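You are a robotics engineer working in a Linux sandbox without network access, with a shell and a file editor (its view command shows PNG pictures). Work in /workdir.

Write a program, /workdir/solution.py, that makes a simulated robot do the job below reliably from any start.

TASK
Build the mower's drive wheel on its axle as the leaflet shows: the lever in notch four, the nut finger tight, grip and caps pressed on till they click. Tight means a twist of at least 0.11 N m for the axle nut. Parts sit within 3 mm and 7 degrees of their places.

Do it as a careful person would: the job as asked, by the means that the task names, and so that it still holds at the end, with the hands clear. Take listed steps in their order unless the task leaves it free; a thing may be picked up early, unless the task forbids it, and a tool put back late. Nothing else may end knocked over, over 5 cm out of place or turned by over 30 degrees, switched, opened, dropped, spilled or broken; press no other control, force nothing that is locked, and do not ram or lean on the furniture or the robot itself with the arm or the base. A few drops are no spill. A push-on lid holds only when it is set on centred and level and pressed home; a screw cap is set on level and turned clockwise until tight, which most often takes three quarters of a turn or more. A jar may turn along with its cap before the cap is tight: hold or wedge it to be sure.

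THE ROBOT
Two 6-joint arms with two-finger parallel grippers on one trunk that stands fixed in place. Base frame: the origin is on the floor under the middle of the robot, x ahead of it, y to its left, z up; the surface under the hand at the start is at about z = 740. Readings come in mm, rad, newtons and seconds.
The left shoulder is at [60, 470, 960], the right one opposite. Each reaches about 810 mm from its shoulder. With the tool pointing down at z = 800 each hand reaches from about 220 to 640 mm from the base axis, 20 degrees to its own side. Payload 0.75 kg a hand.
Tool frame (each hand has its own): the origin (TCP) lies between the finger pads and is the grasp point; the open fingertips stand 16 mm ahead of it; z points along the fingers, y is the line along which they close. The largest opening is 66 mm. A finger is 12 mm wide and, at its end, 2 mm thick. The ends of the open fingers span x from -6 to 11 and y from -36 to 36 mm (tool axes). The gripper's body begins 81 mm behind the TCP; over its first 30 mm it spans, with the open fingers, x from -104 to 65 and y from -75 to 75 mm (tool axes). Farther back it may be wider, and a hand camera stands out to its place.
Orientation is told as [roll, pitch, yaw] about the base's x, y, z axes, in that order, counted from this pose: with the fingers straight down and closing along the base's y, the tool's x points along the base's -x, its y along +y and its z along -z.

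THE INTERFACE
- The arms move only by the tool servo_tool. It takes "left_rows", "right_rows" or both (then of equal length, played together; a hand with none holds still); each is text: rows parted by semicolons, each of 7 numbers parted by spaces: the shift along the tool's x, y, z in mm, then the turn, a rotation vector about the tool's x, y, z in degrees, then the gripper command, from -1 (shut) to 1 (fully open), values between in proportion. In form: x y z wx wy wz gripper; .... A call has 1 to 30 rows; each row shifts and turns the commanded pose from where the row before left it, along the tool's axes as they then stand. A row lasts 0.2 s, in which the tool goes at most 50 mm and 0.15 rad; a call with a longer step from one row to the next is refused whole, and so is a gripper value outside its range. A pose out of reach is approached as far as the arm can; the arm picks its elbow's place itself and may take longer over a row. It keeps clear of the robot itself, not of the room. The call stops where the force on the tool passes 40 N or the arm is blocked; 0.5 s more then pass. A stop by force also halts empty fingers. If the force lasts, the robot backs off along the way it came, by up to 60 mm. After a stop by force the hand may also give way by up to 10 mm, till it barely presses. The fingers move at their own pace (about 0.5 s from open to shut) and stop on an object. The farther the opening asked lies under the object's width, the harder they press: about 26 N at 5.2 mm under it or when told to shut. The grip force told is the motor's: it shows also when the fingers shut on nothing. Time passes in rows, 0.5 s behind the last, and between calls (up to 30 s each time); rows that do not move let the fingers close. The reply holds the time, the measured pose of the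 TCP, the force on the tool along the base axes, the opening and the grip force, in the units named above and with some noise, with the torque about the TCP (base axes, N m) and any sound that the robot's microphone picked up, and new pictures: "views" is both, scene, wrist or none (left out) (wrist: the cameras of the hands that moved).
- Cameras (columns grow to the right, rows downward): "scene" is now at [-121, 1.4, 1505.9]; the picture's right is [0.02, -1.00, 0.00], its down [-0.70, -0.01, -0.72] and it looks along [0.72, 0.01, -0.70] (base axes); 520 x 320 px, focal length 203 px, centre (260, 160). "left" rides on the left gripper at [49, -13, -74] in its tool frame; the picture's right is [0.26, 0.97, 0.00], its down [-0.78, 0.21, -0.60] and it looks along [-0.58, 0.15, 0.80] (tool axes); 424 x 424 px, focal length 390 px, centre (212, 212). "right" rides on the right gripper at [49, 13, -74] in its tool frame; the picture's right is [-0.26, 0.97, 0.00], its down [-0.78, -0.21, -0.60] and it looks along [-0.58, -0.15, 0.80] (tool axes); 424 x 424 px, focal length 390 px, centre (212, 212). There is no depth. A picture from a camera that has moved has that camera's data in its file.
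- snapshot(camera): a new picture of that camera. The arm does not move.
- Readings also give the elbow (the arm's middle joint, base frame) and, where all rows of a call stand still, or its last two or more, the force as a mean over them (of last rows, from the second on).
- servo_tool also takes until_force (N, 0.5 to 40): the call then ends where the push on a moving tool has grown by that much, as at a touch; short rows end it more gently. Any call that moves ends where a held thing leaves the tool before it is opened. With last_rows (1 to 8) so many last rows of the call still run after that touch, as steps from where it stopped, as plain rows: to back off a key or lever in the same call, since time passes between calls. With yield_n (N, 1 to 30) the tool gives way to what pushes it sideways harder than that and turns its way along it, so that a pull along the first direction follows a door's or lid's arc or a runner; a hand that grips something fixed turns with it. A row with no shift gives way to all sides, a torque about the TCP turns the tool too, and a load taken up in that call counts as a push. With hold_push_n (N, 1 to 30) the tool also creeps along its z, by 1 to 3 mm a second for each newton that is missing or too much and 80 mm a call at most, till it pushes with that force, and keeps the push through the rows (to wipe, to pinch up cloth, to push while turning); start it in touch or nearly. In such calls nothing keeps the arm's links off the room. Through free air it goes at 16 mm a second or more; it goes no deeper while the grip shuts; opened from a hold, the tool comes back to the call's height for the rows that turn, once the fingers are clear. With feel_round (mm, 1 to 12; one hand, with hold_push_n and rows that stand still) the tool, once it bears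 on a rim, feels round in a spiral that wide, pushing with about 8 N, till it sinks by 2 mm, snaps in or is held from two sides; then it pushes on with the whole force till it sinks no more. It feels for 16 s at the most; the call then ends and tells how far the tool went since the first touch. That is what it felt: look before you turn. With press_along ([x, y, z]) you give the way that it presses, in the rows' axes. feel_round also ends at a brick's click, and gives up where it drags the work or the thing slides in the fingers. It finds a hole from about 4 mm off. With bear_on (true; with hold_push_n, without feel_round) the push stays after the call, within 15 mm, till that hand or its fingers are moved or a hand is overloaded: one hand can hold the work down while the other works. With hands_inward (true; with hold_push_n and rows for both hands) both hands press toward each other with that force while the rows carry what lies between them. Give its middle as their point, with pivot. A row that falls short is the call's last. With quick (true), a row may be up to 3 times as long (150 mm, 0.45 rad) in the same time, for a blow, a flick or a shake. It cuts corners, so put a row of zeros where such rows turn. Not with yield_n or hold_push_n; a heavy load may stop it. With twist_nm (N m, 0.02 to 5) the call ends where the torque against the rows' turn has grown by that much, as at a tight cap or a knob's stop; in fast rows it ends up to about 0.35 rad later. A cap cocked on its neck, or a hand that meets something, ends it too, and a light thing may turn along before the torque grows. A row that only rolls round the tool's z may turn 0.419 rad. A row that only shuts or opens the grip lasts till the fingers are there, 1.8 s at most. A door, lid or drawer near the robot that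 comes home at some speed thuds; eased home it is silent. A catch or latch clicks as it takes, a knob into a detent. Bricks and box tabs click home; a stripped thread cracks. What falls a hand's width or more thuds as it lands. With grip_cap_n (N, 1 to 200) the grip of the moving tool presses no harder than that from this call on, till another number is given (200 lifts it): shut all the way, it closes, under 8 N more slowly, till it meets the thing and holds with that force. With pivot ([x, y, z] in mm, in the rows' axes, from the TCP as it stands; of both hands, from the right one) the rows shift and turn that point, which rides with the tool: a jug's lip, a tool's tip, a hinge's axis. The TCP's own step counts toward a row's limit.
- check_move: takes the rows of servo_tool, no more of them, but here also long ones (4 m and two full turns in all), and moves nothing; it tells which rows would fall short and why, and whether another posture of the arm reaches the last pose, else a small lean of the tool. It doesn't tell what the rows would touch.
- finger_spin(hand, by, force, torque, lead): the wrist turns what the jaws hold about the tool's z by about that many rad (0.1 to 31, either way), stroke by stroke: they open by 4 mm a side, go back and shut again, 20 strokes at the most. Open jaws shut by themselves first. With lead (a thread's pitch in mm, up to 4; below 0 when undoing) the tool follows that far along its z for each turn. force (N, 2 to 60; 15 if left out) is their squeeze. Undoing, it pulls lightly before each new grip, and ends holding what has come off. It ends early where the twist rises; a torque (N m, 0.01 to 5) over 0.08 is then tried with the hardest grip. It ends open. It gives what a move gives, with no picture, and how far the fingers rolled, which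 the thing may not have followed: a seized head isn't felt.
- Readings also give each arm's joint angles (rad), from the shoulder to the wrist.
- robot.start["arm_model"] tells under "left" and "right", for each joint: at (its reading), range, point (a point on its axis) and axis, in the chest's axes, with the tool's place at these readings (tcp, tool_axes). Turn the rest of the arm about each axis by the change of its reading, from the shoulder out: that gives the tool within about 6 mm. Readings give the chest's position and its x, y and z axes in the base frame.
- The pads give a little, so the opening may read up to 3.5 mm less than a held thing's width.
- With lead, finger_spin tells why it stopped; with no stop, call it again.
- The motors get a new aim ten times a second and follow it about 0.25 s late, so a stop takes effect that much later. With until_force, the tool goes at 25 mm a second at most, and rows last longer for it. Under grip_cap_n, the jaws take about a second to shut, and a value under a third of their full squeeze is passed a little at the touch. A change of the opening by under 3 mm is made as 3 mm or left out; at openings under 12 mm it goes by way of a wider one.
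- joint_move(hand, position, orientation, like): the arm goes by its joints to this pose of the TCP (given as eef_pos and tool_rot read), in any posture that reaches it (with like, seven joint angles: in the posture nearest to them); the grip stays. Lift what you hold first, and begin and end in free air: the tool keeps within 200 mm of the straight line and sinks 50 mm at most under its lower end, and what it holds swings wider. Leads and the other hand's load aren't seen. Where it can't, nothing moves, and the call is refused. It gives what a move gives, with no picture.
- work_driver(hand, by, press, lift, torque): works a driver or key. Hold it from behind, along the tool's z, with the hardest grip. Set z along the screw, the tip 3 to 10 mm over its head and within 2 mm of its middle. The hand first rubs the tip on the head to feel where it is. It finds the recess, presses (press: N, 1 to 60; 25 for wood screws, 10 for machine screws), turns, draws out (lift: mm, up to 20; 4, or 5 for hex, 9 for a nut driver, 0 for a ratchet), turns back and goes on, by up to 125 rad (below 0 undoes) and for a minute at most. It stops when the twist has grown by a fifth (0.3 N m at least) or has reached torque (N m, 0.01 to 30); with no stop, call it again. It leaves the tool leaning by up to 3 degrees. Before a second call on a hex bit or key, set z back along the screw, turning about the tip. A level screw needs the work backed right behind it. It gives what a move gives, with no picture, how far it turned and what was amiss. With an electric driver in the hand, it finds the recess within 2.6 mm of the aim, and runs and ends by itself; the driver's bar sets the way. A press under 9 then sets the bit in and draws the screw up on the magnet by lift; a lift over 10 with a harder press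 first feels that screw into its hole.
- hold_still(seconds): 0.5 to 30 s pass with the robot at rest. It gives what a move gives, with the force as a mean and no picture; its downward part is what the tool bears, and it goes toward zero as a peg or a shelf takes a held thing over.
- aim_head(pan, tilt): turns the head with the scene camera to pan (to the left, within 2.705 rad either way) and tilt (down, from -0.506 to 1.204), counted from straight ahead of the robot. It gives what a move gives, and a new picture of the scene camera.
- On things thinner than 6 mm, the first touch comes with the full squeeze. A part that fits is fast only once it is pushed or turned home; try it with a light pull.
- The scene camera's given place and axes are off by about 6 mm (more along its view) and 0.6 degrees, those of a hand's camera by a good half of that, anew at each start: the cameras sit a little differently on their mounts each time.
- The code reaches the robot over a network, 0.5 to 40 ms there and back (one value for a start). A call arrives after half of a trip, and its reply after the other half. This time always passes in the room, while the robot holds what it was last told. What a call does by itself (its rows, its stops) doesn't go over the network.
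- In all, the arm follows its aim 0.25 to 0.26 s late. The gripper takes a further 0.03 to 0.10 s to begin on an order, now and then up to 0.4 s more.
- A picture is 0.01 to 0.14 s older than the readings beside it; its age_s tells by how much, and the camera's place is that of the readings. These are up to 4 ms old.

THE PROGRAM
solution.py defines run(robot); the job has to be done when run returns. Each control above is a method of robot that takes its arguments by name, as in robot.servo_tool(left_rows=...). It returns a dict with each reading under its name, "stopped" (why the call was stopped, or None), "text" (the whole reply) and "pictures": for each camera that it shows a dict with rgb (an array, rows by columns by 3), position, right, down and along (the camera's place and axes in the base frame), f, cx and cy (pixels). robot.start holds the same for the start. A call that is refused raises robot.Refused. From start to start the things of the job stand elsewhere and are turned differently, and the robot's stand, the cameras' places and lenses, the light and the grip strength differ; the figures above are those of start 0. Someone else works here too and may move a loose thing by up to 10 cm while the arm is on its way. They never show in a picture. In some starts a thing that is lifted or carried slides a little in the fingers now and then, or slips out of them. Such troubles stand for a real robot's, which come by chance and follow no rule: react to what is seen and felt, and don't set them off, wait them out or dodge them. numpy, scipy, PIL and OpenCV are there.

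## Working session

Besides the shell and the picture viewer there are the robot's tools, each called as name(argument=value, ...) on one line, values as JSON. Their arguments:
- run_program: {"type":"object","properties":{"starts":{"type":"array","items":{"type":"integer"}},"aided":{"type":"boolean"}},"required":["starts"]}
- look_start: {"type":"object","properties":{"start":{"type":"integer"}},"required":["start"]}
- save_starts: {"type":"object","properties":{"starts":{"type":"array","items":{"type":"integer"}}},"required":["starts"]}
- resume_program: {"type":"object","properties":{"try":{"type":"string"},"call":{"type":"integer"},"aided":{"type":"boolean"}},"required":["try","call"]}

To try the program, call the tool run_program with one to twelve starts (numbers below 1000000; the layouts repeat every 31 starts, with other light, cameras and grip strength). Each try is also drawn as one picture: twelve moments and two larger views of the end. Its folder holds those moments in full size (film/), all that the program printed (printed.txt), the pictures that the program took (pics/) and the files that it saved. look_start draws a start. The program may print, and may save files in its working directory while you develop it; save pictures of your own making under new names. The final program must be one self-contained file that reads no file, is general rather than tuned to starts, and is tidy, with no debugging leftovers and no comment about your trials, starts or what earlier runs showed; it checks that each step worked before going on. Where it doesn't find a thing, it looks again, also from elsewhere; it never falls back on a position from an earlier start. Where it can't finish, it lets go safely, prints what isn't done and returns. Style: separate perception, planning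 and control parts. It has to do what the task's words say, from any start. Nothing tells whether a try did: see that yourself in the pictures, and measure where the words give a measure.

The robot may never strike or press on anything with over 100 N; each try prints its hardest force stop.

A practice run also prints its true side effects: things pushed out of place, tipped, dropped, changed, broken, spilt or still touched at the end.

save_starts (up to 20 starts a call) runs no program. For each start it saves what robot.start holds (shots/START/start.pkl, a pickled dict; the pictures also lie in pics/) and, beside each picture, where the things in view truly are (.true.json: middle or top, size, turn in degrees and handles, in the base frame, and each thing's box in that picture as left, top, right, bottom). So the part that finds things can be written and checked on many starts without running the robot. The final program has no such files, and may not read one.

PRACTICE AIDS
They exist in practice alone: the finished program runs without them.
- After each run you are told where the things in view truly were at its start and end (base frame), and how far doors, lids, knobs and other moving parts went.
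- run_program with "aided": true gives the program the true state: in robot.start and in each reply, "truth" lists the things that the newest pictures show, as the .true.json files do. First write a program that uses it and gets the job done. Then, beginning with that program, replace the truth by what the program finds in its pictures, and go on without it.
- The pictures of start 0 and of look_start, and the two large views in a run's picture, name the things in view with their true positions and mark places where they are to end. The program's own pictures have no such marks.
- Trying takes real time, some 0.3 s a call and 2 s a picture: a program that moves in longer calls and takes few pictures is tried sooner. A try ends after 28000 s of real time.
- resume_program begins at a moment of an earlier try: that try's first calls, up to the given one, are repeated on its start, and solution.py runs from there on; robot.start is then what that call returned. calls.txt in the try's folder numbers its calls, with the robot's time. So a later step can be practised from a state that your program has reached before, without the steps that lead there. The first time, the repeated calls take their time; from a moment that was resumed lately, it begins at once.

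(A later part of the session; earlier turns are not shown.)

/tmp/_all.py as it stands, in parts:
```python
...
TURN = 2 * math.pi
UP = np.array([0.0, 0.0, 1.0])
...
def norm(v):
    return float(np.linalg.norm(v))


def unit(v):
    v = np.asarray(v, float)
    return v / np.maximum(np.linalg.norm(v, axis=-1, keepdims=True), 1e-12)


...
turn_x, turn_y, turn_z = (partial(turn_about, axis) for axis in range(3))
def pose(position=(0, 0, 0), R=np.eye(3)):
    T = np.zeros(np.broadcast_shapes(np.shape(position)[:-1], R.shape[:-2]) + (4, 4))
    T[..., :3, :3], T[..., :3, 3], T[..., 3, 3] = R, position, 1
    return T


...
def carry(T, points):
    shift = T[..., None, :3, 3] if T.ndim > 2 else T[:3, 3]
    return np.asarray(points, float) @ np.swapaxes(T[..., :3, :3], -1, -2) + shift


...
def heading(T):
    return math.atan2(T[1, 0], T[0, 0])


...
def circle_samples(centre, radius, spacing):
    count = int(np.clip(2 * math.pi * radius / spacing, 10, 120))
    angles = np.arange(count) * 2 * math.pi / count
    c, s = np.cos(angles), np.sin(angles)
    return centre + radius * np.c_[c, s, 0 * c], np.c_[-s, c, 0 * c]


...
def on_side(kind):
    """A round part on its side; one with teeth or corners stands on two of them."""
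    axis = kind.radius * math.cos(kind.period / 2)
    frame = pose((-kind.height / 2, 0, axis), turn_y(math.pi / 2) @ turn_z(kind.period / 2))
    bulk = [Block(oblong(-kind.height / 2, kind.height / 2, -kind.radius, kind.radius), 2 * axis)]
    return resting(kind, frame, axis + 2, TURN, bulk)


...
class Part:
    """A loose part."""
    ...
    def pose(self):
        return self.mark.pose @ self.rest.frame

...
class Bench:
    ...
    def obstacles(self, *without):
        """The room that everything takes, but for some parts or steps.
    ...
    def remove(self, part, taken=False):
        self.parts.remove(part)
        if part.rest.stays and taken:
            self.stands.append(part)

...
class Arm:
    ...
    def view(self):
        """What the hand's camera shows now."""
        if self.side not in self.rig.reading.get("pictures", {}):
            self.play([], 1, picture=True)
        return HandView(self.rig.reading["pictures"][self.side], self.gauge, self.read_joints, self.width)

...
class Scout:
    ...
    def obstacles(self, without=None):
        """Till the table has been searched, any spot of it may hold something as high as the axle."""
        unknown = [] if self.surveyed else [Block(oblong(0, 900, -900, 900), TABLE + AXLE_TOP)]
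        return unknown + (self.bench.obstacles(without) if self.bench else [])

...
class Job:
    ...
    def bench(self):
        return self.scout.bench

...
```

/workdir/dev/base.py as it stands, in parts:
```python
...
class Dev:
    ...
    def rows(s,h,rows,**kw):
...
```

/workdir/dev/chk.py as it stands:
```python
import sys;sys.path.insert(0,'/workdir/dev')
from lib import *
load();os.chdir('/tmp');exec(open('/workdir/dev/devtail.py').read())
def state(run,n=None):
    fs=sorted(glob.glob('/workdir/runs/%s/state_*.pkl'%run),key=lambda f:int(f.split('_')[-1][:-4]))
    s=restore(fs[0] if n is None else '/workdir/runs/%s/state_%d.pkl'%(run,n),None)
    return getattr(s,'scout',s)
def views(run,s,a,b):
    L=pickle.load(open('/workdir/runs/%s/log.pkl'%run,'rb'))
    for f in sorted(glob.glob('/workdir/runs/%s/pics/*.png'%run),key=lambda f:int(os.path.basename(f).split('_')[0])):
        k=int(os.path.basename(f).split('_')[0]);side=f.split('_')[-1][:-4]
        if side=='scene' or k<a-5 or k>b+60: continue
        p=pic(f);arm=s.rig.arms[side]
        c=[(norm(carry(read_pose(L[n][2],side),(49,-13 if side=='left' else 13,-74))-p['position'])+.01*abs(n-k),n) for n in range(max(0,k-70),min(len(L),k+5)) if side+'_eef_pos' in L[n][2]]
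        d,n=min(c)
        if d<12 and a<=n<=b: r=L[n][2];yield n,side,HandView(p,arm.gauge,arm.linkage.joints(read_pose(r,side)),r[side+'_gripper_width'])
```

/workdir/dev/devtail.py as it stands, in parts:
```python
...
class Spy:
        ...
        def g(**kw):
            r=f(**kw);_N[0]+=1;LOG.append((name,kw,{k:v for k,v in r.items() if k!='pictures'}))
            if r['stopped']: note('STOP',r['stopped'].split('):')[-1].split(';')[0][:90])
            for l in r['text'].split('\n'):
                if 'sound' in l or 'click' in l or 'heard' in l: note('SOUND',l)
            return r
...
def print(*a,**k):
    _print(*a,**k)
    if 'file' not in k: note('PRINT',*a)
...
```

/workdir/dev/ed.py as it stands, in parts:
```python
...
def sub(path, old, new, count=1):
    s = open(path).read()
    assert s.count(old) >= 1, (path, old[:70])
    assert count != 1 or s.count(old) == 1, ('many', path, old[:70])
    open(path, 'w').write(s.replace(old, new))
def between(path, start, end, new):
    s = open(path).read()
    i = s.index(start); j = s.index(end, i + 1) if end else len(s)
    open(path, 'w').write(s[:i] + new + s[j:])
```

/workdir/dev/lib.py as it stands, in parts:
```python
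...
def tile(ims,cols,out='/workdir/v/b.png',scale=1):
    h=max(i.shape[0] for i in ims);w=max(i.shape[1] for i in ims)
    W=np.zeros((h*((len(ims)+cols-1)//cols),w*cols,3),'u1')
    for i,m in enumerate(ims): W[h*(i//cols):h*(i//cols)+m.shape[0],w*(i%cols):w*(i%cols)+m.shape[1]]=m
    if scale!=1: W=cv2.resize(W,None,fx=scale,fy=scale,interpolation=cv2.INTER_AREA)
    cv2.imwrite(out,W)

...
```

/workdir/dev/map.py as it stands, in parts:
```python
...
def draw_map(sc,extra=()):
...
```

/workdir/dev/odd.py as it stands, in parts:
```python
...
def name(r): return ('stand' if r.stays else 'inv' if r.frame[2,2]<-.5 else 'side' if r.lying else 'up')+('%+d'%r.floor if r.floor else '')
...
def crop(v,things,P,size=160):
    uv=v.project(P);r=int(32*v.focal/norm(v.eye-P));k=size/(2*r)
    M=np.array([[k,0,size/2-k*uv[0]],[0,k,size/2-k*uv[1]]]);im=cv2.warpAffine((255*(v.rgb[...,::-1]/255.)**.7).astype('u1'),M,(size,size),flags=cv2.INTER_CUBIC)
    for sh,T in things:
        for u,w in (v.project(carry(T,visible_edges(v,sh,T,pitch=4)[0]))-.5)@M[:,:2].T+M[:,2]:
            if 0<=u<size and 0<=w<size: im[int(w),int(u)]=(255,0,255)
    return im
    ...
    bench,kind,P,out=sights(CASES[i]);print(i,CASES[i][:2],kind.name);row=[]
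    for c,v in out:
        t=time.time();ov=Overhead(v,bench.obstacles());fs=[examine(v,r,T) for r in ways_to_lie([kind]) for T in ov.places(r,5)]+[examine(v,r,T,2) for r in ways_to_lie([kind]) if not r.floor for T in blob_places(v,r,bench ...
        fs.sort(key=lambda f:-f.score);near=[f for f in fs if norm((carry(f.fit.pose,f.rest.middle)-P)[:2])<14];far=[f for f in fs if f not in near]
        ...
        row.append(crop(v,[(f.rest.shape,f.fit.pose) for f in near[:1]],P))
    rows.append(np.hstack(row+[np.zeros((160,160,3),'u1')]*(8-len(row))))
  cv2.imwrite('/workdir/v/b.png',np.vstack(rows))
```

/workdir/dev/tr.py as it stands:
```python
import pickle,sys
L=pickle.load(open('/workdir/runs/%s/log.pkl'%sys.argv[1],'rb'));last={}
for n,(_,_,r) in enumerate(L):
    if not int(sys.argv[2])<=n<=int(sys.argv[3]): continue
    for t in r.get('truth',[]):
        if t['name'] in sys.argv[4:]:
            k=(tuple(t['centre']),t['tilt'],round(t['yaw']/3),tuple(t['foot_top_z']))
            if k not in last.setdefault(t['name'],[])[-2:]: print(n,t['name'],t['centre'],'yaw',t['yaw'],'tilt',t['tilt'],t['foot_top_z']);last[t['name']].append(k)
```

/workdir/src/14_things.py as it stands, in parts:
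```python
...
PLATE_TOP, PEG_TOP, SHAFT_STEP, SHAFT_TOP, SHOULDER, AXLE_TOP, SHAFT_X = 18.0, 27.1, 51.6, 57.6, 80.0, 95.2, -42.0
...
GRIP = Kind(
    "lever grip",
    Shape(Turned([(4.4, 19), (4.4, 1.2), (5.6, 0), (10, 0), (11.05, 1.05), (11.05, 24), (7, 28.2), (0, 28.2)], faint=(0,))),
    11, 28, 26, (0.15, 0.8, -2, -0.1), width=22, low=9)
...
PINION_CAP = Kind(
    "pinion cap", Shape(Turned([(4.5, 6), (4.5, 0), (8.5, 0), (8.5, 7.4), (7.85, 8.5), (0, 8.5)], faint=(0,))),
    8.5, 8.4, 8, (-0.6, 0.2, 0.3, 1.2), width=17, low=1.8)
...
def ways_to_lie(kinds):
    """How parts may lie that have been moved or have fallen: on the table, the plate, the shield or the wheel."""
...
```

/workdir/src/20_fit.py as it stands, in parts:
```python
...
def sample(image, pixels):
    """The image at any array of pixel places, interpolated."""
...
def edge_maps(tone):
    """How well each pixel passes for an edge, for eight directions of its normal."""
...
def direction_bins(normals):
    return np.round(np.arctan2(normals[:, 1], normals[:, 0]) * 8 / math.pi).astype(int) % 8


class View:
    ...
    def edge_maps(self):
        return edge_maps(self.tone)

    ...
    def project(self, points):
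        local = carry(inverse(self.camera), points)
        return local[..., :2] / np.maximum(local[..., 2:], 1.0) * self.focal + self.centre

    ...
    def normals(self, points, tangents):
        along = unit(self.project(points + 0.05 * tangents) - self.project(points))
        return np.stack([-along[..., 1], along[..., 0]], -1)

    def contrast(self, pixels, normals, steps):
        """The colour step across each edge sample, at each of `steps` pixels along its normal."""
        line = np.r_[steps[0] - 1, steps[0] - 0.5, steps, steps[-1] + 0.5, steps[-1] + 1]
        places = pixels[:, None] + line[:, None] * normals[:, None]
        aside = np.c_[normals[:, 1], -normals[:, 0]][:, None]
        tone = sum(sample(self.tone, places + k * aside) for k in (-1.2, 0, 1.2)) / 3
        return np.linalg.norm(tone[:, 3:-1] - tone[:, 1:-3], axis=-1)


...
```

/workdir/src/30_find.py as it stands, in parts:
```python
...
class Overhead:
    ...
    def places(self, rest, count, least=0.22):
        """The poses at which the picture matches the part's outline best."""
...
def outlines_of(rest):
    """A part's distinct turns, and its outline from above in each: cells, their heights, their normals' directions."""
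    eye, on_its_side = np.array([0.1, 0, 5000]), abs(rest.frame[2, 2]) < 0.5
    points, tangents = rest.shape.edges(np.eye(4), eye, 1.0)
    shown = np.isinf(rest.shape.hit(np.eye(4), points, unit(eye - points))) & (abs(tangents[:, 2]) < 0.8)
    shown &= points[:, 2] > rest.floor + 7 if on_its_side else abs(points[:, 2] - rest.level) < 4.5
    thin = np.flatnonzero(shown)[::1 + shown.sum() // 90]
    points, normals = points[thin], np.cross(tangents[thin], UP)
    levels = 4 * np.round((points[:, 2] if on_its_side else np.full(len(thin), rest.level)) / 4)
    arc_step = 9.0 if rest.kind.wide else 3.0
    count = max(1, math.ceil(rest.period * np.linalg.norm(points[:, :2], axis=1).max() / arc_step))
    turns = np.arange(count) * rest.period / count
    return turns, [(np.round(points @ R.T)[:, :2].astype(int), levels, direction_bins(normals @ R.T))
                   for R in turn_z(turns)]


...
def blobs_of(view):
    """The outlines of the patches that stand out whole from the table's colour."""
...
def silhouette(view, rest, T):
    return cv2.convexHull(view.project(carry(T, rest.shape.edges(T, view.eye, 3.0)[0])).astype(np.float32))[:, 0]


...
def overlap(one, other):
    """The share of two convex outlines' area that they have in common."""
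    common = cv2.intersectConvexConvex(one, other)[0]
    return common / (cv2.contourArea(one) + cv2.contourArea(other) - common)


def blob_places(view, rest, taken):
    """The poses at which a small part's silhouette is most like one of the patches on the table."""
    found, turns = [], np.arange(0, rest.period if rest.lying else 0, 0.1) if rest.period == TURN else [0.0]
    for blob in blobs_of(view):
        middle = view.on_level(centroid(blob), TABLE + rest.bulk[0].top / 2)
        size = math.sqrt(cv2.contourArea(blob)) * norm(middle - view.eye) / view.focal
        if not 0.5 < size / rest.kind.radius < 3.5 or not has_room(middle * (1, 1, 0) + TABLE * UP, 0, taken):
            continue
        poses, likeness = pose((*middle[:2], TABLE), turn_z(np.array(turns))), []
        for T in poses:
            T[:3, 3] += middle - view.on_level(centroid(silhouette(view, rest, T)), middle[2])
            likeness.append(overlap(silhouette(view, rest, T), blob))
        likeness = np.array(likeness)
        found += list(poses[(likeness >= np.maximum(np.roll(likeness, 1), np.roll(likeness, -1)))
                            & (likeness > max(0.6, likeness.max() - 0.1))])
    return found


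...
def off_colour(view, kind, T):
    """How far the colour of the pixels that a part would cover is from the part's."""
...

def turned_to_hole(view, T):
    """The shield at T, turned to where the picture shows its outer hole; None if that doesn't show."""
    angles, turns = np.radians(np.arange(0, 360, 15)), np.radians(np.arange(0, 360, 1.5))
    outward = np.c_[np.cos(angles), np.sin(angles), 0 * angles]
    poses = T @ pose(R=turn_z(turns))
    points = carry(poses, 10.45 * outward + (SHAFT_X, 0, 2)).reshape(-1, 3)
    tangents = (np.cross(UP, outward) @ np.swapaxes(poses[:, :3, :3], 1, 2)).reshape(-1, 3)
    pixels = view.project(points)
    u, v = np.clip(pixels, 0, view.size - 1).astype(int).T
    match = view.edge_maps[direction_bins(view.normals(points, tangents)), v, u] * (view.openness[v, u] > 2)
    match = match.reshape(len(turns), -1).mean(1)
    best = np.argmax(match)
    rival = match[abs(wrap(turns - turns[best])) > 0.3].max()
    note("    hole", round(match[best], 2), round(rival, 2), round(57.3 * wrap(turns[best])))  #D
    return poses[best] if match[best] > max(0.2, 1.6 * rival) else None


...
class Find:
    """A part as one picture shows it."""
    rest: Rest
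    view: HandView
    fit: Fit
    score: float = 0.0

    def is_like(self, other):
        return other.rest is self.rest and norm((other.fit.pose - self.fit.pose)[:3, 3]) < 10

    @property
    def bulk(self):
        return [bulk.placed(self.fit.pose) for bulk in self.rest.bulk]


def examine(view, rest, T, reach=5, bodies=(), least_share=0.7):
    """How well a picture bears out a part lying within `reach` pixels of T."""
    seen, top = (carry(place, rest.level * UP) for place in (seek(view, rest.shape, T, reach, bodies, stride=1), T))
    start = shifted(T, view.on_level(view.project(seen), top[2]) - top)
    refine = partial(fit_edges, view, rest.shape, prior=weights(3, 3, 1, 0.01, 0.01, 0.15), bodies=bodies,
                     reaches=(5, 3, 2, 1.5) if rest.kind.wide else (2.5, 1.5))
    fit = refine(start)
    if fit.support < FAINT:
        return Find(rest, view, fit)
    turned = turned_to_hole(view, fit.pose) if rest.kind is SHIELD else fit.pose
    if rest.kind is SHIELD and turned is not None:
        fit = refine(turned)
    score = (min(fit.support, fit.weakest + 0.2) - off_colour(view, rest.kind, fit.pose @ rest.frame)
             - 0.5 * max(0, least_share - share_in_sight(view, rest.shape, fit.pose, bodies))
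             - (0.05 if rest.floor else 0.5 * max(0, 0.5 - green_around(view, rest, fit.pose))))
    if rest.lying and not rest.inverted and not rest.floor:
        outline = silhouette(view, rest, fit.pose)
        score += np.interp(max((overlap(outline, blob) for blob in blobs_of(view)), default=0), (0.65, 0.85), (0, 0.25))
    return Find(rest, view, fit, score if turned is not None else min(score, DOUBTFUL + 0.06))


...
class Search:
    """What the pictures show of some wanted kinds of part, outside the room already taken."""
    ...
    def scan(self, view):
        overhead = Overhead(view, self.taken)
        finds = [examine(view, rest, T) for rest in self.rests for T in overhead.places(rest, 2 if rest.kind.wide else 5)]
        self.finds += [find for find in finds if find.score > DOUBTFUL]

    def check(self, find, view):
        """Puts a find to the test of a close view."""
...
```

View /workdir/v/b.png

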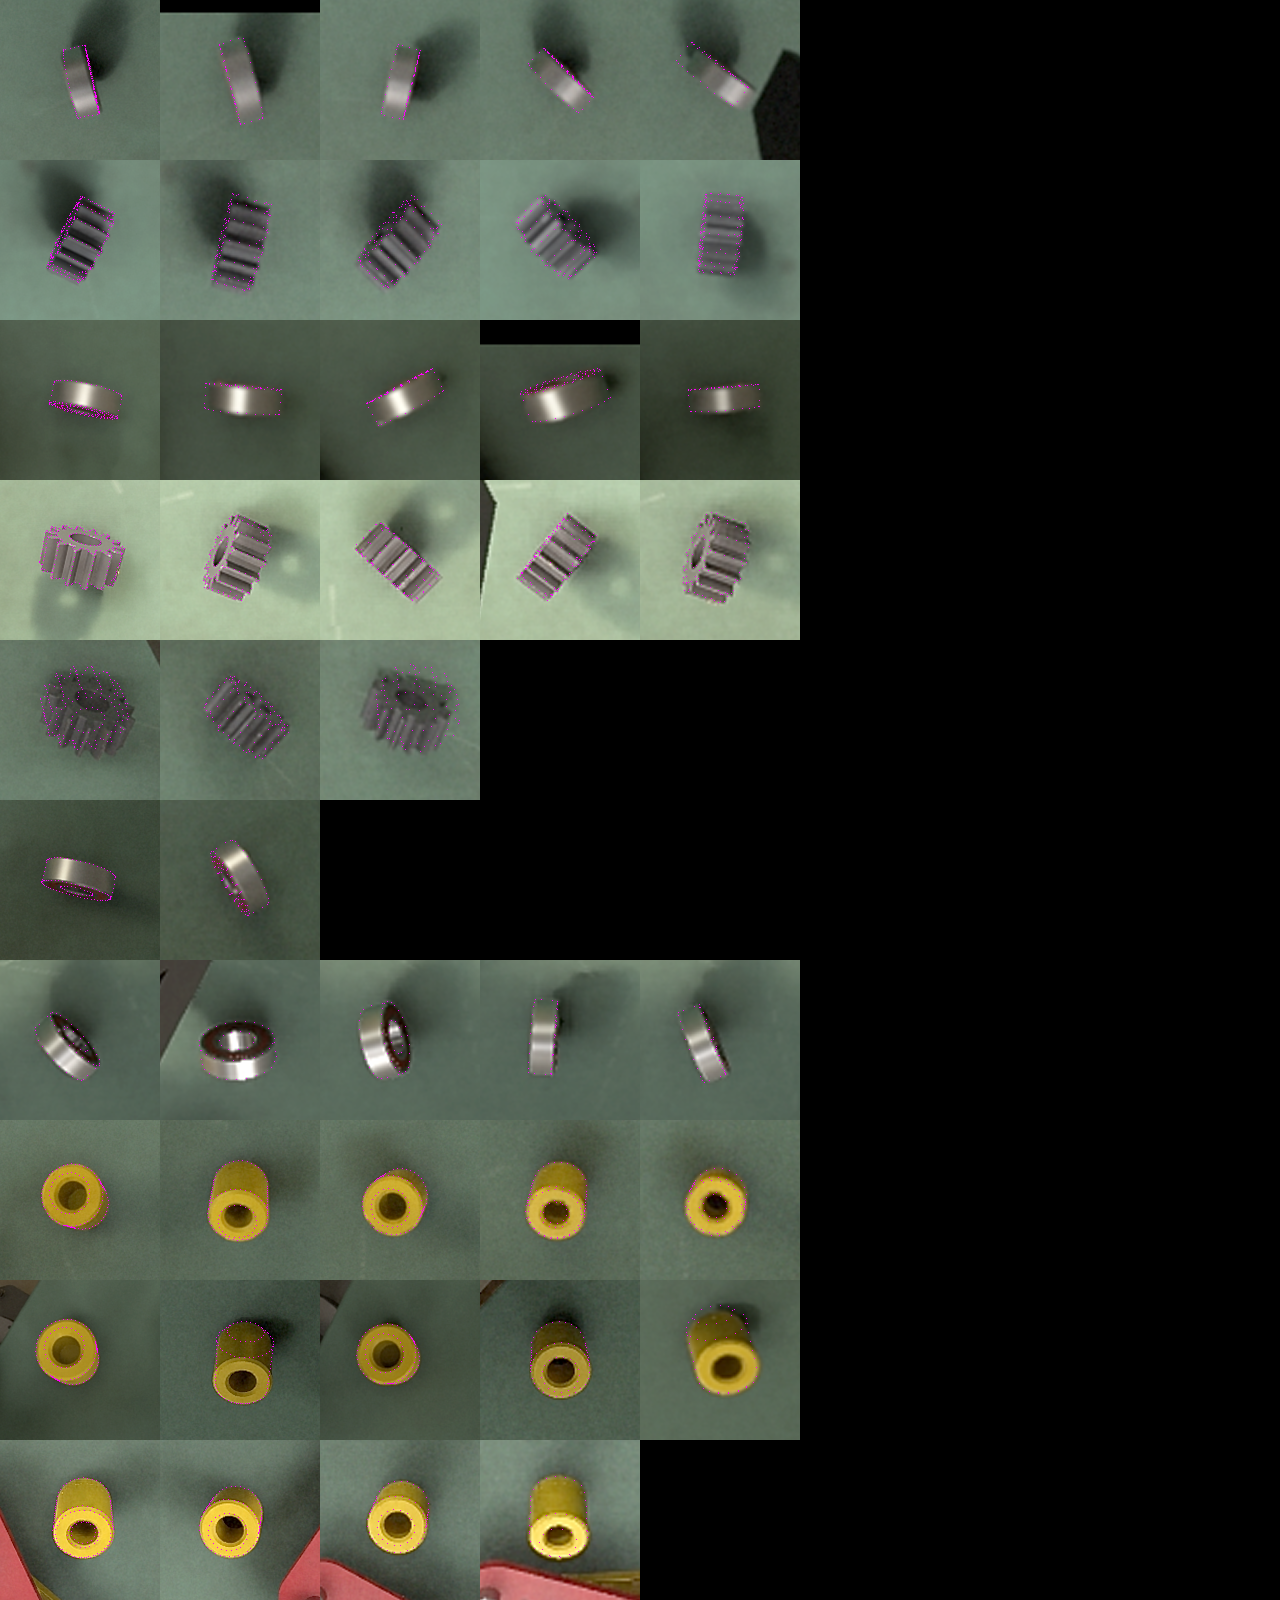

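```bash
cd /workdir && cat > /tmp/e.py <<'E'
exec(open('/workdir/dev/ed.py').read())
sub('src/20_fit.py','''    def contrast(self, pixels, normals, steps):''','''    def edge_worth(self, points, tangents):
        """How well the picture shows an edge of this direction at each point."""
        u, v = np.moveaxis(np.clip(self.project(points), 0, self.size - 1).astype(int), -1, 0)
        return self.edge_maps[direction_bins(self.normals(points, tangents)), v, u]

    def contrast(self, pixels, normals, steps):''')
sub('src/20_fit.py','np.arctan2(normals[:, 1], normals[:, 0]) * 8','np.arctan2(normals[..., 1], normals[..., 0]) * 8')
between('src/30_find.py','    angles, turns = np.radians(np.arange(0, 360, 15))','    best = np.argmax(match)','''    turns = np.radians(np.arange(0, 360, 1.5))
    poses = T @ pose(R=turn_z(turns))
    match = shows_hole(view, poses, (SHAFT_X, 0, 2), 10.45)
''')
sub('src/30_find.py','''def turned_to_hole(view, T):''','''def shows_hole(view, poses, middle, radius):
    """How well the picture bears out the rim of a hole in a part, at each of its poses."""
    points, tangents = circle_samples(np.array(middle), radius, radius / 4)
    points, tangents = carry(poses, points), tangents @ np.swapaxes(poses[..., :3, :3], -1, -2)
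    return (view.edge_worth(points, tangents) * (sample(view.openness, view.project(points)) > 2)).mean(-1)


def turned_to_hole(view, T):''')
between('src/30_find.py','    if rest.lying and not rest.inverted and not rest.floor:','    return Find(rest, view, fit, score if turned','''    if rest.lying and not rest.floor:
        likeness = max((overlap(silhouette(view, rest, fit.pose), blob) for blob in blobs_of(view)), default=0)
        score += np.interp(likeness, (0.65, 0.85), (0, 0.25)) * np.interp(score, (0.3, 0.7), (1, 0))
    if rest.kind in (GRIP, PINION_CAP) and not rest.lying:
        score -= max(0, shows_hole(view, fit.pose @ rest.frame, rest.kind.height * UP, 4.5) - 0.25)
''')
sub('src/30_find.py','''        finds = [examine(view, rest, T) for rest in self.rests for T in overhead.places(rest, 2 if rest.kind.wide else 5)]
''','''        finds = [examine(view, rest, T) for rest in self.rests for T in overhead.places(rest, 2 if rest.kind.wide else 5)]
        finds += [examine(view, rest, T, 2) for rest in self.rests if rest.lying and not rest.floor and not rest.kind.wide
                  for T in blob_places(view, rest, self.taken)]
''')
sub('src/30_find.py','''    found, turns = [], np.arange(0, rest.period if rest.lying else 0, 0.1) if rest.period == TURN else [0.0]
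''','''    found, turns = [], np.arange(0, rest.period + 0.01, 0.1)
''')
sub('src/30_find.py','turn_z(np.array(turns))','turn_z(turns)')
sub('src/14_things.py','''    @property
    def inverted(self):
        return bool(self.frame[2, 2] < -0.5)

''','')
between('dev/odd.py','    for c,v in out:\n        t=time','    rows.append','''    S=Search([kind],ways_to_lie([kind]),bench.obstacles())
    d=lambda f:(name(f.rest),round(float(f.score),2),round(f.fit.support,2),round(57.3*heading(f.fit.pose)))
    for c,v in out: S.scan(v)
    near=[f for f in S.finds if norm((carry(f.fit.pose,f.rest.middle)-P)[:2])<14];far=[f for f in S.finds if f not in near]
    best={}
    for f in sorted(near,key=lambda f:f.score): best[name(f.rest)]=f
    print('  ',[d(f) for f in best.values()],'false',[d(f)[:2] for f in sorted(far,key=lambda f:-f.score)[:2]])
    for f in sorted(best.values(),key=lambda f:-f.score)[:2]:
        cl=[examine(v,f.rest,f.fit.pose,14,least_share=0.3) for c,v in out];print('    check',name(f.rest),[round(float(g.score),2) for g in cl])
        row=row or [crop(v,[(g.rest.shape,g.fit.pose)],P) for g,(c,v) in zip(cl,out)]
''')
E
python3 /tmp/e.py; grep -n "def turned_to_hole" -A12 src/30_find.py; python3 dev/odd.py 0 1 2 3 4 5 6 7 8 9 10 11 2>&1 | head -c 9000
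```

```text
221:def turned_to_hole(view, T):
222-    """The shield at T, turned to where the picture shows its outer hole; None if that doesn't show."""
223-    turns = np.radians(np.arange(0, 360, 1.5))
224-    poses = T @ pose(R=turn_z(turns))
225-    match = shows_hole(view, poses, (SHAFT_X, 0, 2), 10.45)
226-    best = np.argmax(match)
227-    rival = match[abs(wrap(turns - turns[best])) > 0.3].max()
228-    note("    hole", round(match[best], 2), round(rival, 2), round(57.3 * wrap(turns[best])))  #D
229-    return poses[best] if match[best] > max(0.2, 1.6 * rival) else None
230-
231-
232-def green_around(view, rest, T):
233-    """The share of a part's near surroundings that shows the table."""
0 ('032_start50', 311) ball bearing
   [('side', 0.52, 0.8, 88)] false []
    check side [0.44, 0.45, 0.51, 0.46, 0.37]
1 ('032_start50', 621) pinion gear
   [('side', 0.61, 0.47, -178)] false []
    check side [0.54, 0.57, 0.52, 0.55, 0.61]
2 ('032_start63', 294) ball bearing
   [('side', 0.57, 0.52, 178)] false []
    check side [0.5, 0.4, 0.29, 0.57, 0.53]
3 ('032_start63', 811) pinion gear
   [('side', 0.76, 0.76, -45)] false [('side', 0.46)]
    check side [0.69, 0.69, 0.76, 0.72, 0.67]
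4 ('032_start63', 991) pinion cap
   [('up', 0.47, 0.5, 0), ('inv', 0.54, 0.44, 0), ('side', 0.84, 0.84, -46)] false []
    check side [0.73, 0.84, 0.76]
    check inv [0.47, 0.54, 0.47]
5 ('032_start68', 573) pinion gear
   [('side', 0.59, 0.41, 178)] false []
    check side [0.59, 0.6, 0.53]
6 ('032_start68', 374) ball bearing
   [('side', 0.63, 0.57, -135)] false [('side+18', 0.57), ('side+28', 0.53)]
    check side [0.58, 0.6, 0.64, 0.57, 0.63]
7 ('032_start62', 962) ball bearing
   [('side', 0.62, 0.55, 134)] false []
    check side [0.63, 0.59]
8 ('031_start45', 522) ball bearing
   [('side', 0.72, 0.77, -69)] false [('side+71', 0.52)]
    check side [0.69, 0.72, 0.7, 0.62, 0.5]
9 ('032_start62', 280) lever grip
   [('up', 0.64, 0.68, 0), ('side', 0.57, 0.37, -162), ('inv', 0.69, 0.67, 0)] false []
    check inv [0.67, 0.69, 0.67, 0.69, 0.68]
    check up [0.48, 0.68, 0.35, 0.45, 0.18]
10 ('032_start65', 234) lever grip
   [('up', 0.66, 0.72, 0), ('side', 0.65, 0.56, -169), ('inv', 0.75, 0.75, 0)] false []
    check inv [0.69, 0.74, 0.69, 0.73, 0.73]
    check up [0.54, 0.7, 0.4, 0.48, 0.54]
11 ('032_start69', 256) lever grip
   [('up', 0.69, 0.75, 0), ('side', 0.6, 0.6, -5), ('inv', 0.83, 0.83, 0)] false []
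    check inv [0.75, 0.71, 0.71, 0.83]
    check up [0.71, 0.58, 0.48, 0.61]
```

```bash
cd /workdir && sed -i 's/- (0.05 if rest.floor else 0.5/- (0.05 + 0.07 * rest.lying if rest.floor else 0.5/' src/30_find.py && awk '$1+0>=851' runs/032_start50/notes.txt | grep -v "  hunt\|line up\|   lower\| aim " | sed 's/  */ /g' | cut -c1-160 | head -40; python3 dev/tr.py 032_start50 600 1100 "pinion gear" | head -30; echo; awk '$1+0>=526 && $1+0<=603' runs/032_start50/notes.txt | grep -v "  hunt\|line up\|   lower\| aim " | sed 's/  */ /g' | cut -c1-160 | head -20
```

```text
 851 closer pinion gear [ 0. 15.] [353.5 -35.9] 0.65 0.49
 851 rivals [(np.float64(0.51), 0.65, 0, 0.0, 354.0, -36.0), (np.float64(0.46), 0.49, 0, 0.0, 354.0, -36.0), (np.float64(0.43), 0.4, 0, 0.0, 353.0, -38.0), (np.
 851 found pinion gear 0.65 [ 0. 15.] [353.5 -35.9 757.3] 2
 851 pinion gear left cost 3.3 lean 52.0 via None
 855 confirm 0.39 0.39 [2.6 0. 0.3]
 863 shut pinion gear 30.4 off [ 0.2 0. -1. -0.1 -0.1 -0.3]
 865 STOP the held thing left the tool
 866 PRINT the pinion gear is not in the fingers, which stand at 0 mm
 873 closer pinion gear [ 0. 15.] [467.2 82.4] 0.74 0.0
 877 closer pinion gear [ 0. 15.] [277.5 33.8] 0.77 0.0
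 893 closer pinion gear [ 0. 15.] [278.4 283.7] 0.49 0.0
 903 closer pinion gear [ 0. 15.] [ 289. -583.6] 0.72 0.0
 905 closer pinion gear [ 0. 15.] [ 289.2 -551. ] 0.69 0.0
 913 closer pinion gear [ 0. 15.] [ 635.5 -598.1] 0.53 0.0
 919 closer pinion gear [ 0. 15.] [276.7 452.9] 0.46 0.0
 925 closer pinion gear [ 0. 15.] [434.6 6.5] 0.53 0.0
 929 closer pinion gear [ 0. 15.] [585.9 -76.3] 0.54 0.0
 931 closer pinion gear [ 0. 33.] [554.2 -52.9] 0.49 0.0
 943 closer pinion gear [ 0. 15.] [572.2 9.5] 0.51 0.0
 947 closer pinion gear [ 0. 15.] [274.1 92.8] 0.46 0.36
 955 closer pinion gear [ 0. 15.] [434.5 -4.3] 0.6 0.0
 967 closer pinion gear [ 0. 15.] [ 276.2 -331.8] 0.84 0.0
 969 closer pinion gear [ 0. 15.] [ 276.4 -299.1] 0.8 0.0
 971 closer pinion gear [ 0. 15.] [ 276.6 -268.1] 0.78 0.0
 973 closer pinion gear [ 0. 15.] [ 276.9 -236.6] 0.52 0.0
 975 closer pinion gear [ 0. 15.] [ 276.2 -331.8] 0.84 0.0
1003 PRINT the pinion gear is not found
1003 PRINT Stopping: the pinion gear is not found
1005 PRINT Not done: pinion gear, pinion cap, drive wheel, ball bearing, steel washer, axle nut, hub cap
600 pinion gear [497.0, -368.0, 747.0] yaw -33.0 tilt 0 [740.0, 754.0]
610 pinion gear [498.0, -369.0, 747.0] yaw -33.0 tilt 0 [740.0, 754.0]
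611 pinion gear [496.0, -369.0, 751.0] yaw -33.0 tilt 0 [744.0, 758.0]
612 pinion gear [495.0, -369.0, 778.0] yaw -33.0 tilt 1 [771.0, 785.0]
613 pinion gear [495.0, -369.0, 780.0] yaw -33.0 tilt 1 [772.0, 787.0]
614 pinion gear [401.0, -85.0, 855.0] yaw -93.0 tilt 87 [833.0, 876.0]
615 pinion gear [349.0, -37.0, 780.0] yaw -90.0 tilt 90 [761.0, 798.0]
616 pinion gear [351.0, -37.0, 760.0] yaw -89.0 tilt 88 [742.0, 779.0]
617 pinion gear [350.0, -35.0, 756.0] yaw -89.0 tilt 88 [737.0, 775.0]
619 pinion gear [350.0, -37.0, 756.0] yaw -89.0 tilt 90 [739.0, 773.0]
863 pinion gear [350.0, -36.0, 756.0] yaw -89.0 tilt 90 [739.0, 772.0]
864 pinion gear [350.0, -36.0, 761.0] yaw -89.0 tilt 90 [745.0, 778.0]
865 pinion gear [347.0, -35.0, 756.0] yaw -89.0 tilt 90 [740.0, 772.0]

 526 confirm 0.5 0.5 [-1.6 3.1 0.8]
 526 TRUTH [407.0, 269.0, 749.0] yaw -137.0 tilt 90 z -4.0
 526 CHECKPOINT odd spacer sleeve
 534 closer ball bearing [ 0. 14.] [388.8 259.2] 0.5 0.55
 536 closer ball bearing [ 0. 14.] [389.1 258.3] 0.55 0.4
 538 closer spacer sleeve [0. 8.] [413.3 270.9] 0.47 0.4
 540 closer spacer sleeve [0. 8.] [413.3 270.9] 0.47 0.45
 540 rivals [(np.float64(0.5), 0.55, 0, 0.0, 389.0, 258.0), (np.float64(0.5), 0.54, 0, 0.0, 389.0, 258.0), (np.float64(0.48), 0.5, 0, 0.0, 389.0, 259.0), (np.fl
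 540 found ball bearing 0.55 [ 0. 14.] [389.1 258.3 756. ] 109
 540 found spacer sleeve 0.47 [0. 8.] [413.3 270.9 750.5] 133
 540 MEDDLED
 540 spacer sleeve left cost 20.1 lean -53.0 via None
 542 confirm 0.42 0.42 [ 0.4 0.3 -0.6]
 552 shut spacer sleeve 16.0 off [-0.6 0. -1.2 -0.2 -0.6 -0.1]
 554 held 0.55 172 16.0 [-1.7 0.1 2.6 0.3 0.5 -0.4]
 556 held 0.66 160 16.0 [ 1.7 0.1 -2.9 0.1 7. -0.1]
 558 held 0.59 102 16.0 [ 0.1 0.1 -0.4 -0.1 -1. 0.1]
 558 fixture 0.69 40 [ 0.4 0.2 0.4 -0. 0. -0. ]
 567 dipped 95 92.3 [-0.2 0.6 42.3 0.3 0.2 -0.4] [-2.1 3.7 2.2] 16.0 1136.4
 568 true 91.0 tilt 6 yaw -43.0
```

```bash
cd /workdir && cat dev/map.py | head -30; cat src/12_bulk.py; ls runs/032_start66/state* runs/032_start65/state*; grep -n "CHECKPOINT\|PRINT" runs/032_start65/notes.txt | tail -22 | cut -c1-120
```

```text
exec(open('/workdir/dev/chk.py').read())
def draw_map(sc,extra=()):
    b=sc.bench;im=np.full((620,1100,3),255,'u1')
    f=lambda p:(int(550-p[1]*.9),int(620-(p[0]-130)*.9))
    for c,t in zip(b.cells,b.is_table): cv2.circle(im,f(c),3,(170,220,170) if t else (200,200,255),-1)
    for o in b.obstacles():
        if isinstance(o,Round): cv2.circle(im,f(o.at),int(o.radius*.9),(0,0,0),1)
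        else: cv2.polylines(im,[np.array([f(p) for p in o.corners])],True,(0,0,0),1)
    for p in b.parts: cv2.putText(im,p.kind.name,f(p.middle),0,.45,(200,0,0),1)
    for y in (470,-470):
        for r in (600,660): cv2.circle(im,f((60,y)),int(r*.9),(0,150,255),1)
    for e in extra: cv2.circle(im,f(e),4,(0,0,255),-1)
    return im
if __name__=='__main__':
    ims=[]
    for a in sys.argv[1:]:
        run,n=a.split(':');sc=state(run,int(n));b=sc.bench
        w=next(p for p in b.parts if p.kind is WHEEL)
        ims.append(draw_map(sc,[T[:3,3] for T in free_places(b,upright(WHEEL),b.obstacles(w),24)]))
    tile(ims,1,scale=.9)


class Round:
    """The room that an upright disc or ring takes, from the table up to `top`."""

    def __init__(self, radius, top, at=(0, 0), inner=-math.inf):
        self.radius, self.top, self.at, self.inner = radius, top, np.array(at, float), inner

    def placed(self, T):
        at = carry(T, [*self.at, self.top])
        return Round(self.radius, at[2], at[:2], self.inner)

    def gaps(self, points):
        out = np.hypot(points[..., 0] - self.at[0], points[..., 1] - self.at[1])
        return np.maximum(np.maximum(out - self.radius, self.inner - out), points[..., 2] - self.top)


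class Block:
    """The room that a convex outline takes, from the table up to `top`, less what some planes cut off."""

    def __init__(self, corners, top, cuts=()):
        self.corners, self.top, self.cuts = np.array(corners, float), top, np.reshape(cuts, (-1, 4))
        self.at = self.corners.mean(0)
        self.radius = float(np.linalg.norm(self.corners - self.at, axis=1).max())
        self.sides = ConvexHull(self.corners).equations

    def placed(self, T):
        corners = carry(T, np.c_[self.corners, np.full(len(self.corners), self.top)])
        return Block(corners[:, :2], corners[:, 2].max(), self.cuts @ inverse(T))

    def gaps(self, points):
        x, y, z = np.moveaxis(points, -1, 0).copy()
        gaps = reduce(np.maximum, (a * x + b * y + c for a, b, c in self.sides), z - self.top)
        return reduce(np.maximum, (a * x + b * y + c * z + d for a, b, c, d in self.cuts), gaps)


def oblong(x0, x1, y0, y1):
    return [(x0, y0), (x1, y0), (x1, y1), (x0, y1)]


def footprint(bulks, margin, spacing):
    """Points of the plane z = 0 that cover some bulks, widened by a margin."""
    points = []
    for bulk in bulks:
        if isinstance(bulk, Round):
            for radius in np.arange(bulk.radius + margin, 0, -spacing):
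                points.append(arc(radius, 0, 360, 2 + math.ceil(TURN * radius / spacing), bulk.at)[1:])
        else:
            low, high = bulk.corners.min(0) - margin, bulk.corners.max(0) + margin
            points.append(np.transpose(grid(*(np.linspace(a, b, 1 + math.ceil((b - a) / spacing))
                                              for a, b in zip(low, high)))))
    return np.pad(np.vstack(points), ((0, 0), (0, 1)))
runs/032_start65/state_117.pkl
runs/032_start65/state_182.pkl
runs/032_start65/state_214.pkl
runs/032_start65/state_234.pkl
runs/032_start65/state_57.pkl
runs/032_start65/state_751.pkl
runs/032_start65/state_810.pkl
runs/032_start65/state_830.pkl
runs/032_start65/state_879.pkl
runs/032_start65/state_918.pkl
runs/032_start65/state_952.pkl
runs/032_start65/state_974.pkl
runs/032_start65/state_99.pkl
runs/032_start66/state_101.pkl
runs/032_start66/state_119.pkl
runs/032_start66/state_193.pkl
runs/032_start66/state_229.pkl
runs/032_start66/state_251.pkl
runs/032_start66/state_57.pkl
606: 639 PRINT the lever grip does not go onto its shaft
695: 751 CHECKPOINT ball bearing
748: 810 CHECKPOINT bronze washer
763: 830 CHECKPOINT odd bronze washer
812: 879 CHECKPOINT spacer sleeve
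847: 918 CHECKPOINT pinion gear
877: 952 CHECKPOINT pinion cap
893: 974 CHECKPOINT odd pinion cap
1003:1087 PRINT the pinion cap does not go onto its shaft
1103:1206 PRINT the pinion cap does not go onto its shaft
1216:1336 PRINT the pinion cap does not go onto its shaft
1355:1498 PRINT the pinion cap does not show on its shaft
1379:1508 PRINT there is no way to take the pinion cap
1380:1508 PRINT there is no way to take the pinion cap
1391:1514 PRINT there is no way to take the pinion cap
1392:1514 PRINT there is no way to take the pinion cap
1403:1520 PRINT there is no way to take the pinion cap
1404:1520 PRINT there is no way to take the pinion cap
1415:1526 PRINT there is no way to take the pinion cap
1416:1526 PRINT there is no way to take the pinion cap
1427:1532 PRINT Stopping: the pinion cap could not be seated
1429:1534 PRINT Not done: pinion cap, drive wheel, ball bearing, steel washer, axle nut, hub cap
```

```bash
cd /workdir && cat > /tmp/m.py <<'E'
__name__='x'
exec(open('/workdir/dev/map.py').read())
ims=[]
for run,n,kind,P,h in (('032_start66',251,GRIP,(429.5,132,0),-134),('032_start65',974,PINION_CAP,(640,-166.6,0),90)):
    s=state(run,n);b=s.bench
    for p in [p for p in b.parts if p.kind is kind]: b.remove(p)
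    b.parts.append(Part(on_side(kind),pose(P,turn_z(math.radians(h)))));ims.append(draw_map(s))
tile(ims,1,scale=.8)
E
python3 /tmp/m.py; awk '$1+0>=974 && $1+0<1100' runs/032_start65/notes.txt | grep -v "  hunt\|line up\|   lower\| aim " | sed 's/  */ /g' | cut -c1-120 | head -24;  python3 dev/tr.py 032_start65 960 1020 "pinion cap" | tail -12
```

```text
 974 confirm 0.6 0.6 [-0.2 -0.4 -0.7]
 974 TRUTH [279.0, -236.0, 748.0] yaw 45.0 tilt 90 z -2.0
 974 CHECKPOINT odd pinion cap
 978 closer pinion cap [0. 8.] [ 285.4 -236. ] 0.65 0.56
 980 closer pinion cap [0. 8.] [ 285.4 -236. ] 0.65 0.61
 980 rivals [(np.float64(0.61), 0.65, 0, 0.0, 285.0, -236.0), (np.float64(0.6), 0.61, 0, 0.0, 285.0, -236.0), (np.float6
 980 found pinion cap 0.65 [0. 8.] [ 285.4 -236. 750.5] 132
 980 MEDDLED
 980 pinion cap right cost 10.5 lean 83.0 via [323. 7. 748.5]
 982 confirm 0.56 0.56 [ 0.4 -0.2 -0.2]
 987 shut pinion cap 16.1 off [ 0.4 0. 0.9 -0.6 0. -0.3]
 989 held 0.66 133 16.1 [-1. 0.1 0.8 0.1 -3.6 -0.5]
 992 held 0.58 133 16.1 [-0.2 0. 0.6 0.1 0.5 -0.3]
 998 confirm 0.46 0.46 [ 0.1 -1.2 -0.6]
 998 pinion cap right cost 3.3 lean 52.0 via None
1000 confirm 0.56 0.56 [ 0.6 -0.1 -0.6]
1005 shut pinion cap 15.6 off [-0.8 0. -0.2 -0.3 -0.2 -1.3]
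1007 held 0.61 154 15.6 [-0.4 0.4 -0.4 -0. -0. -0. ]
1010 held 0.63 149 15.6 [-0.1 -0. 0.3 0.2 -1.1 0.3]
1010 fixture 0.77 201 [-0.3 -0.5 -0.2 -0.1 -0.1 0.2]
1015 dipped 57 57.8 [ 0.5 0.9 6.6 -0.2 -0.1 0.3] [0. 1.7 4.5] 15.6 1919.5
1016 true 57.0 tilt 178 yaw -58.0
1017 slid 57.8 [ 1. 1.4 6.6 0.1 -0.5 0.1] [-1.3 -2.3 6.1] 15.6 1921.3
1018 true 57.0 tilt 178 yaw -58.0
1006 pinion cap [321.0, 4.0, 758.0] yaw -137.0 tilt 90 [749.0, 768.0]
1007 pinion cap [323.0, 5.0, 790.0] yaw -135.0 tilt 90 [781.0, 800.0]
1009 pinion cap [449.0, -122.0, 823.0] yaw -59.0 tilt 179 [819.0, 827.0]
1010 pinion cap [449.0, -122.0, 819.0] yaw -59.0 tilt 179 [814.0, 823.0]
1011 pinion cap [449.0, -124.0, 809.0] yaw -58.0 tilt 179 [805.0, 813.0]
1012 pinion cap [450.0, -123.0, 804.0] yaw -58.0 tilt 179 [800.0, 809.0]
1013 pinion cap [449.0, -122.0, 804.0] yaw -59.0 tilt 179 [799.0, 808.0]
1014 pinion cap [450.0, -122.0, 804.0] yaw -59.0 tilt 179 [800.0, 809.0]
1015 pinion cap [450.0, -122.0, 802.0] yaw -58.0 tilt 178 [797.0, 806.0]
1017 pinion cap [451.0, -121.0, 802.0] yaw -58.0 tilt 178 [797.0, 806.0]
1019 pinion cap [450.0, -121.0, 809.0] yaw -58.0 tilt 179 [804.0, 813.0]
1020 pinion cap [451.0, -123.0, 804.0] yaw -59.0 tilt 178 [800.0, 809.0]
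```

View /workdir/v/b.png

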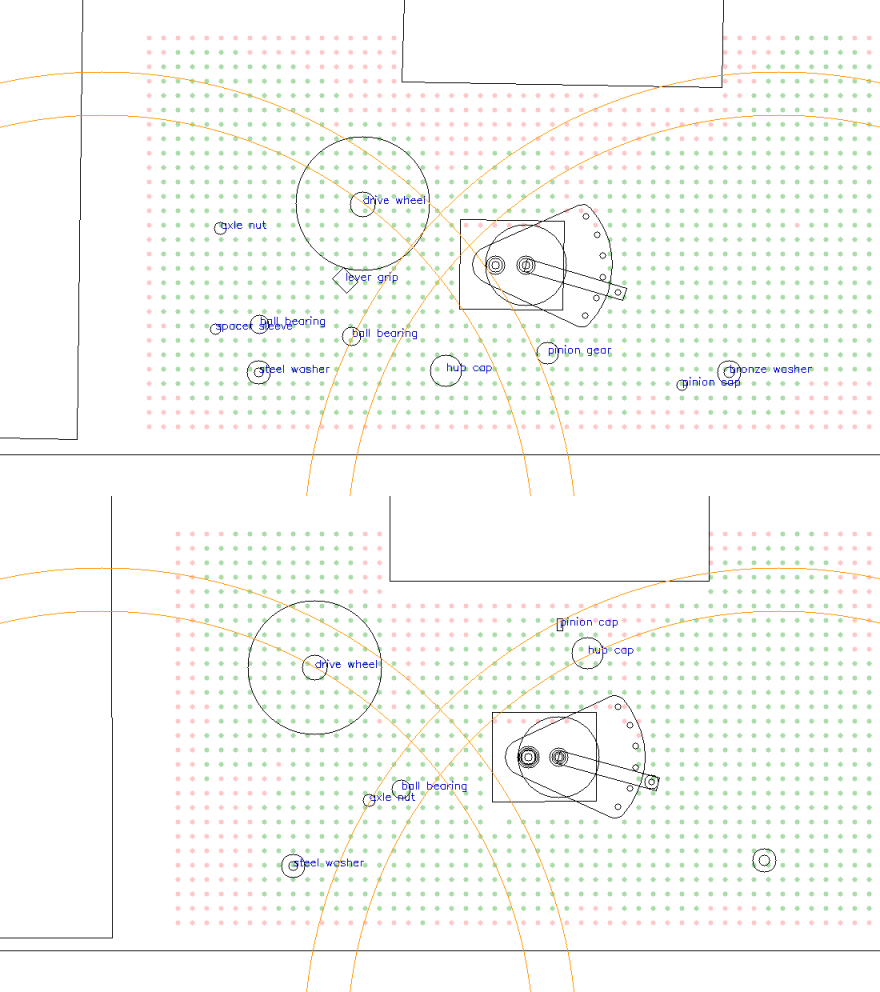

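```bash
cd /workdir && cat > /tmp/e.py <<'E'
exec(open('/workdir/dev/ed.py').read())
sub('src/30_find.py','''    if rest.kind in (GRIP, PINION_CAP) and not rest.lying:
        score -= max(0, shows_hole(view, fit.pose @ rest.frame, rest.kind.height * UP, 4.5) - 0.25)
''','')
sub('src/30_find.py','''off_colour(view, rest.kind, fit.pose @ rest.frame)
''','''off_colour(view, rest.kind, fit.pose @ rest.frame)
             - wrong_way_round(view, rest.kind, fit.pose @ rest.frame)
''')
sub('src/30_find.py','''def turned_to_hole(view, T):''','''def wrong_way_round(view, kind, T):
    """How plainly a small cap shows its bore where its closed top ought to be."""
    if kind not in (GRIP, PINION_CAP) or T[:3, 2] @ unit(view.eye - T[:3, 3]) < 0.3:
        return 0.0
    return max(0.0, shows_hole(view, T, kind.height * UP, 4.5) - 0.25)


def turned_to_hole(view, T):''')
E
python3 /tmp/e.py; ls dev; sed -n 1,25p dev/neg3.py | cut -c1-250
```

```text
an1.py
an2.py
base.py
boards.pkl
chk.py
data9.py
det.py
devtail.py
ds.py
ed.py
err1.py
err2.py
exp1.py
exp2.py
fix.pkl
fix2.pkl
fix3.pkl
fixposes.pkl
grav.py
grid.py
lead.py
lead2.py
lead3.py
lg.py
lib.py
map.py
mb.py
mb2.py
mb3.py
mb4.py
mbf.py
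mbp.py
mock.py
names.py
neg.py
neg2.py
neg3.py
odd.py
opt.py
ortho.py
parts.pkl
picks.py
sc.py
sh.py
st.py
stiff.py
stiff2.py
t1.py
t2.py
t3.py
t4.py
t5.py
tr.py
tri.py
wl.py
exec(open('/workdir/dev/neg.py').read().split("def tint_of")[0])
def one(f):
    d,v=kept(f);i=d['step'];F=d['expected']@inverse(STEPS[i].seat) if STEPS[i].kind is not GRIP else d['fixture']
    if d['truth'] is None or norm(np.array(d['truth']['centre'][:2])-d['expected'][:2,3])>(70 if i==0 else 8): return []
    bodies=[(FIXTURE,F)]+[(STEPS[j].kind.shape,F@T) for j,T in d['built'].items() if j!=i]
    t=time.time();fit=fit_built(v,STEPS[i].kind,d['expected'],STEPS[i].depth+2,bodies);out=[(i,1,fit.support+seal_evidence(v,STEPS[i].kind,fit.pose,bodies),time.time()-t,57*tilt_of(fit.pose),d['truth']['tilt'],f)]
    if fit.pose[2,3]-d['expected'][2,3]<2.5:
        bodies.append((STEPS[i].kind.shape,fit.pose))
        for j in (i+1,):
            if j<len(STEPS):
                s=STEPS[j];t=time.time();fit=fit_built(v,s.kind,F@s.seat,s.depth+2,bodies)
                if fit.count>30: out.append((j,0,fit.support+seal_evidence(v,s.kind,fit.pose,bodies),time.time()-t,57*tilt_of(fit.pose),0,f))
    return out
only=[int(a) for a in sys.argv[2:]] or range(14)
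R=sum(Pool(2).map(one,[f for f in sorted(glob.glob('/workdir/runs/%s_start*/keep/*_built.pkl'%sys.argv[1])) if pickle.load(open(f,'rb'))['step'] in only]),[])
np.set_printoptions(precision=2)
for i,s in enumerate(STEPS):
    txt='%-14s'%s.kind.name
    for pos in (1,0):
        A=np.array([r[2:6] for r in R if r[0]==i and r[1]==pos])
        if len(A): txt+=' %s n%d %s t%.0f'%('-+'[pos],len(A),np.percentile(A[:,0],[0,50,100]),A[:,1].max())
    print(txt,[(r[6].split('start')[1].split('/')[0],round(float(r[2]),2),round(r[4]),r[5]) for r in R if r[0]==i and r[1] and (r[4]>3 or r[5]>3)])
```

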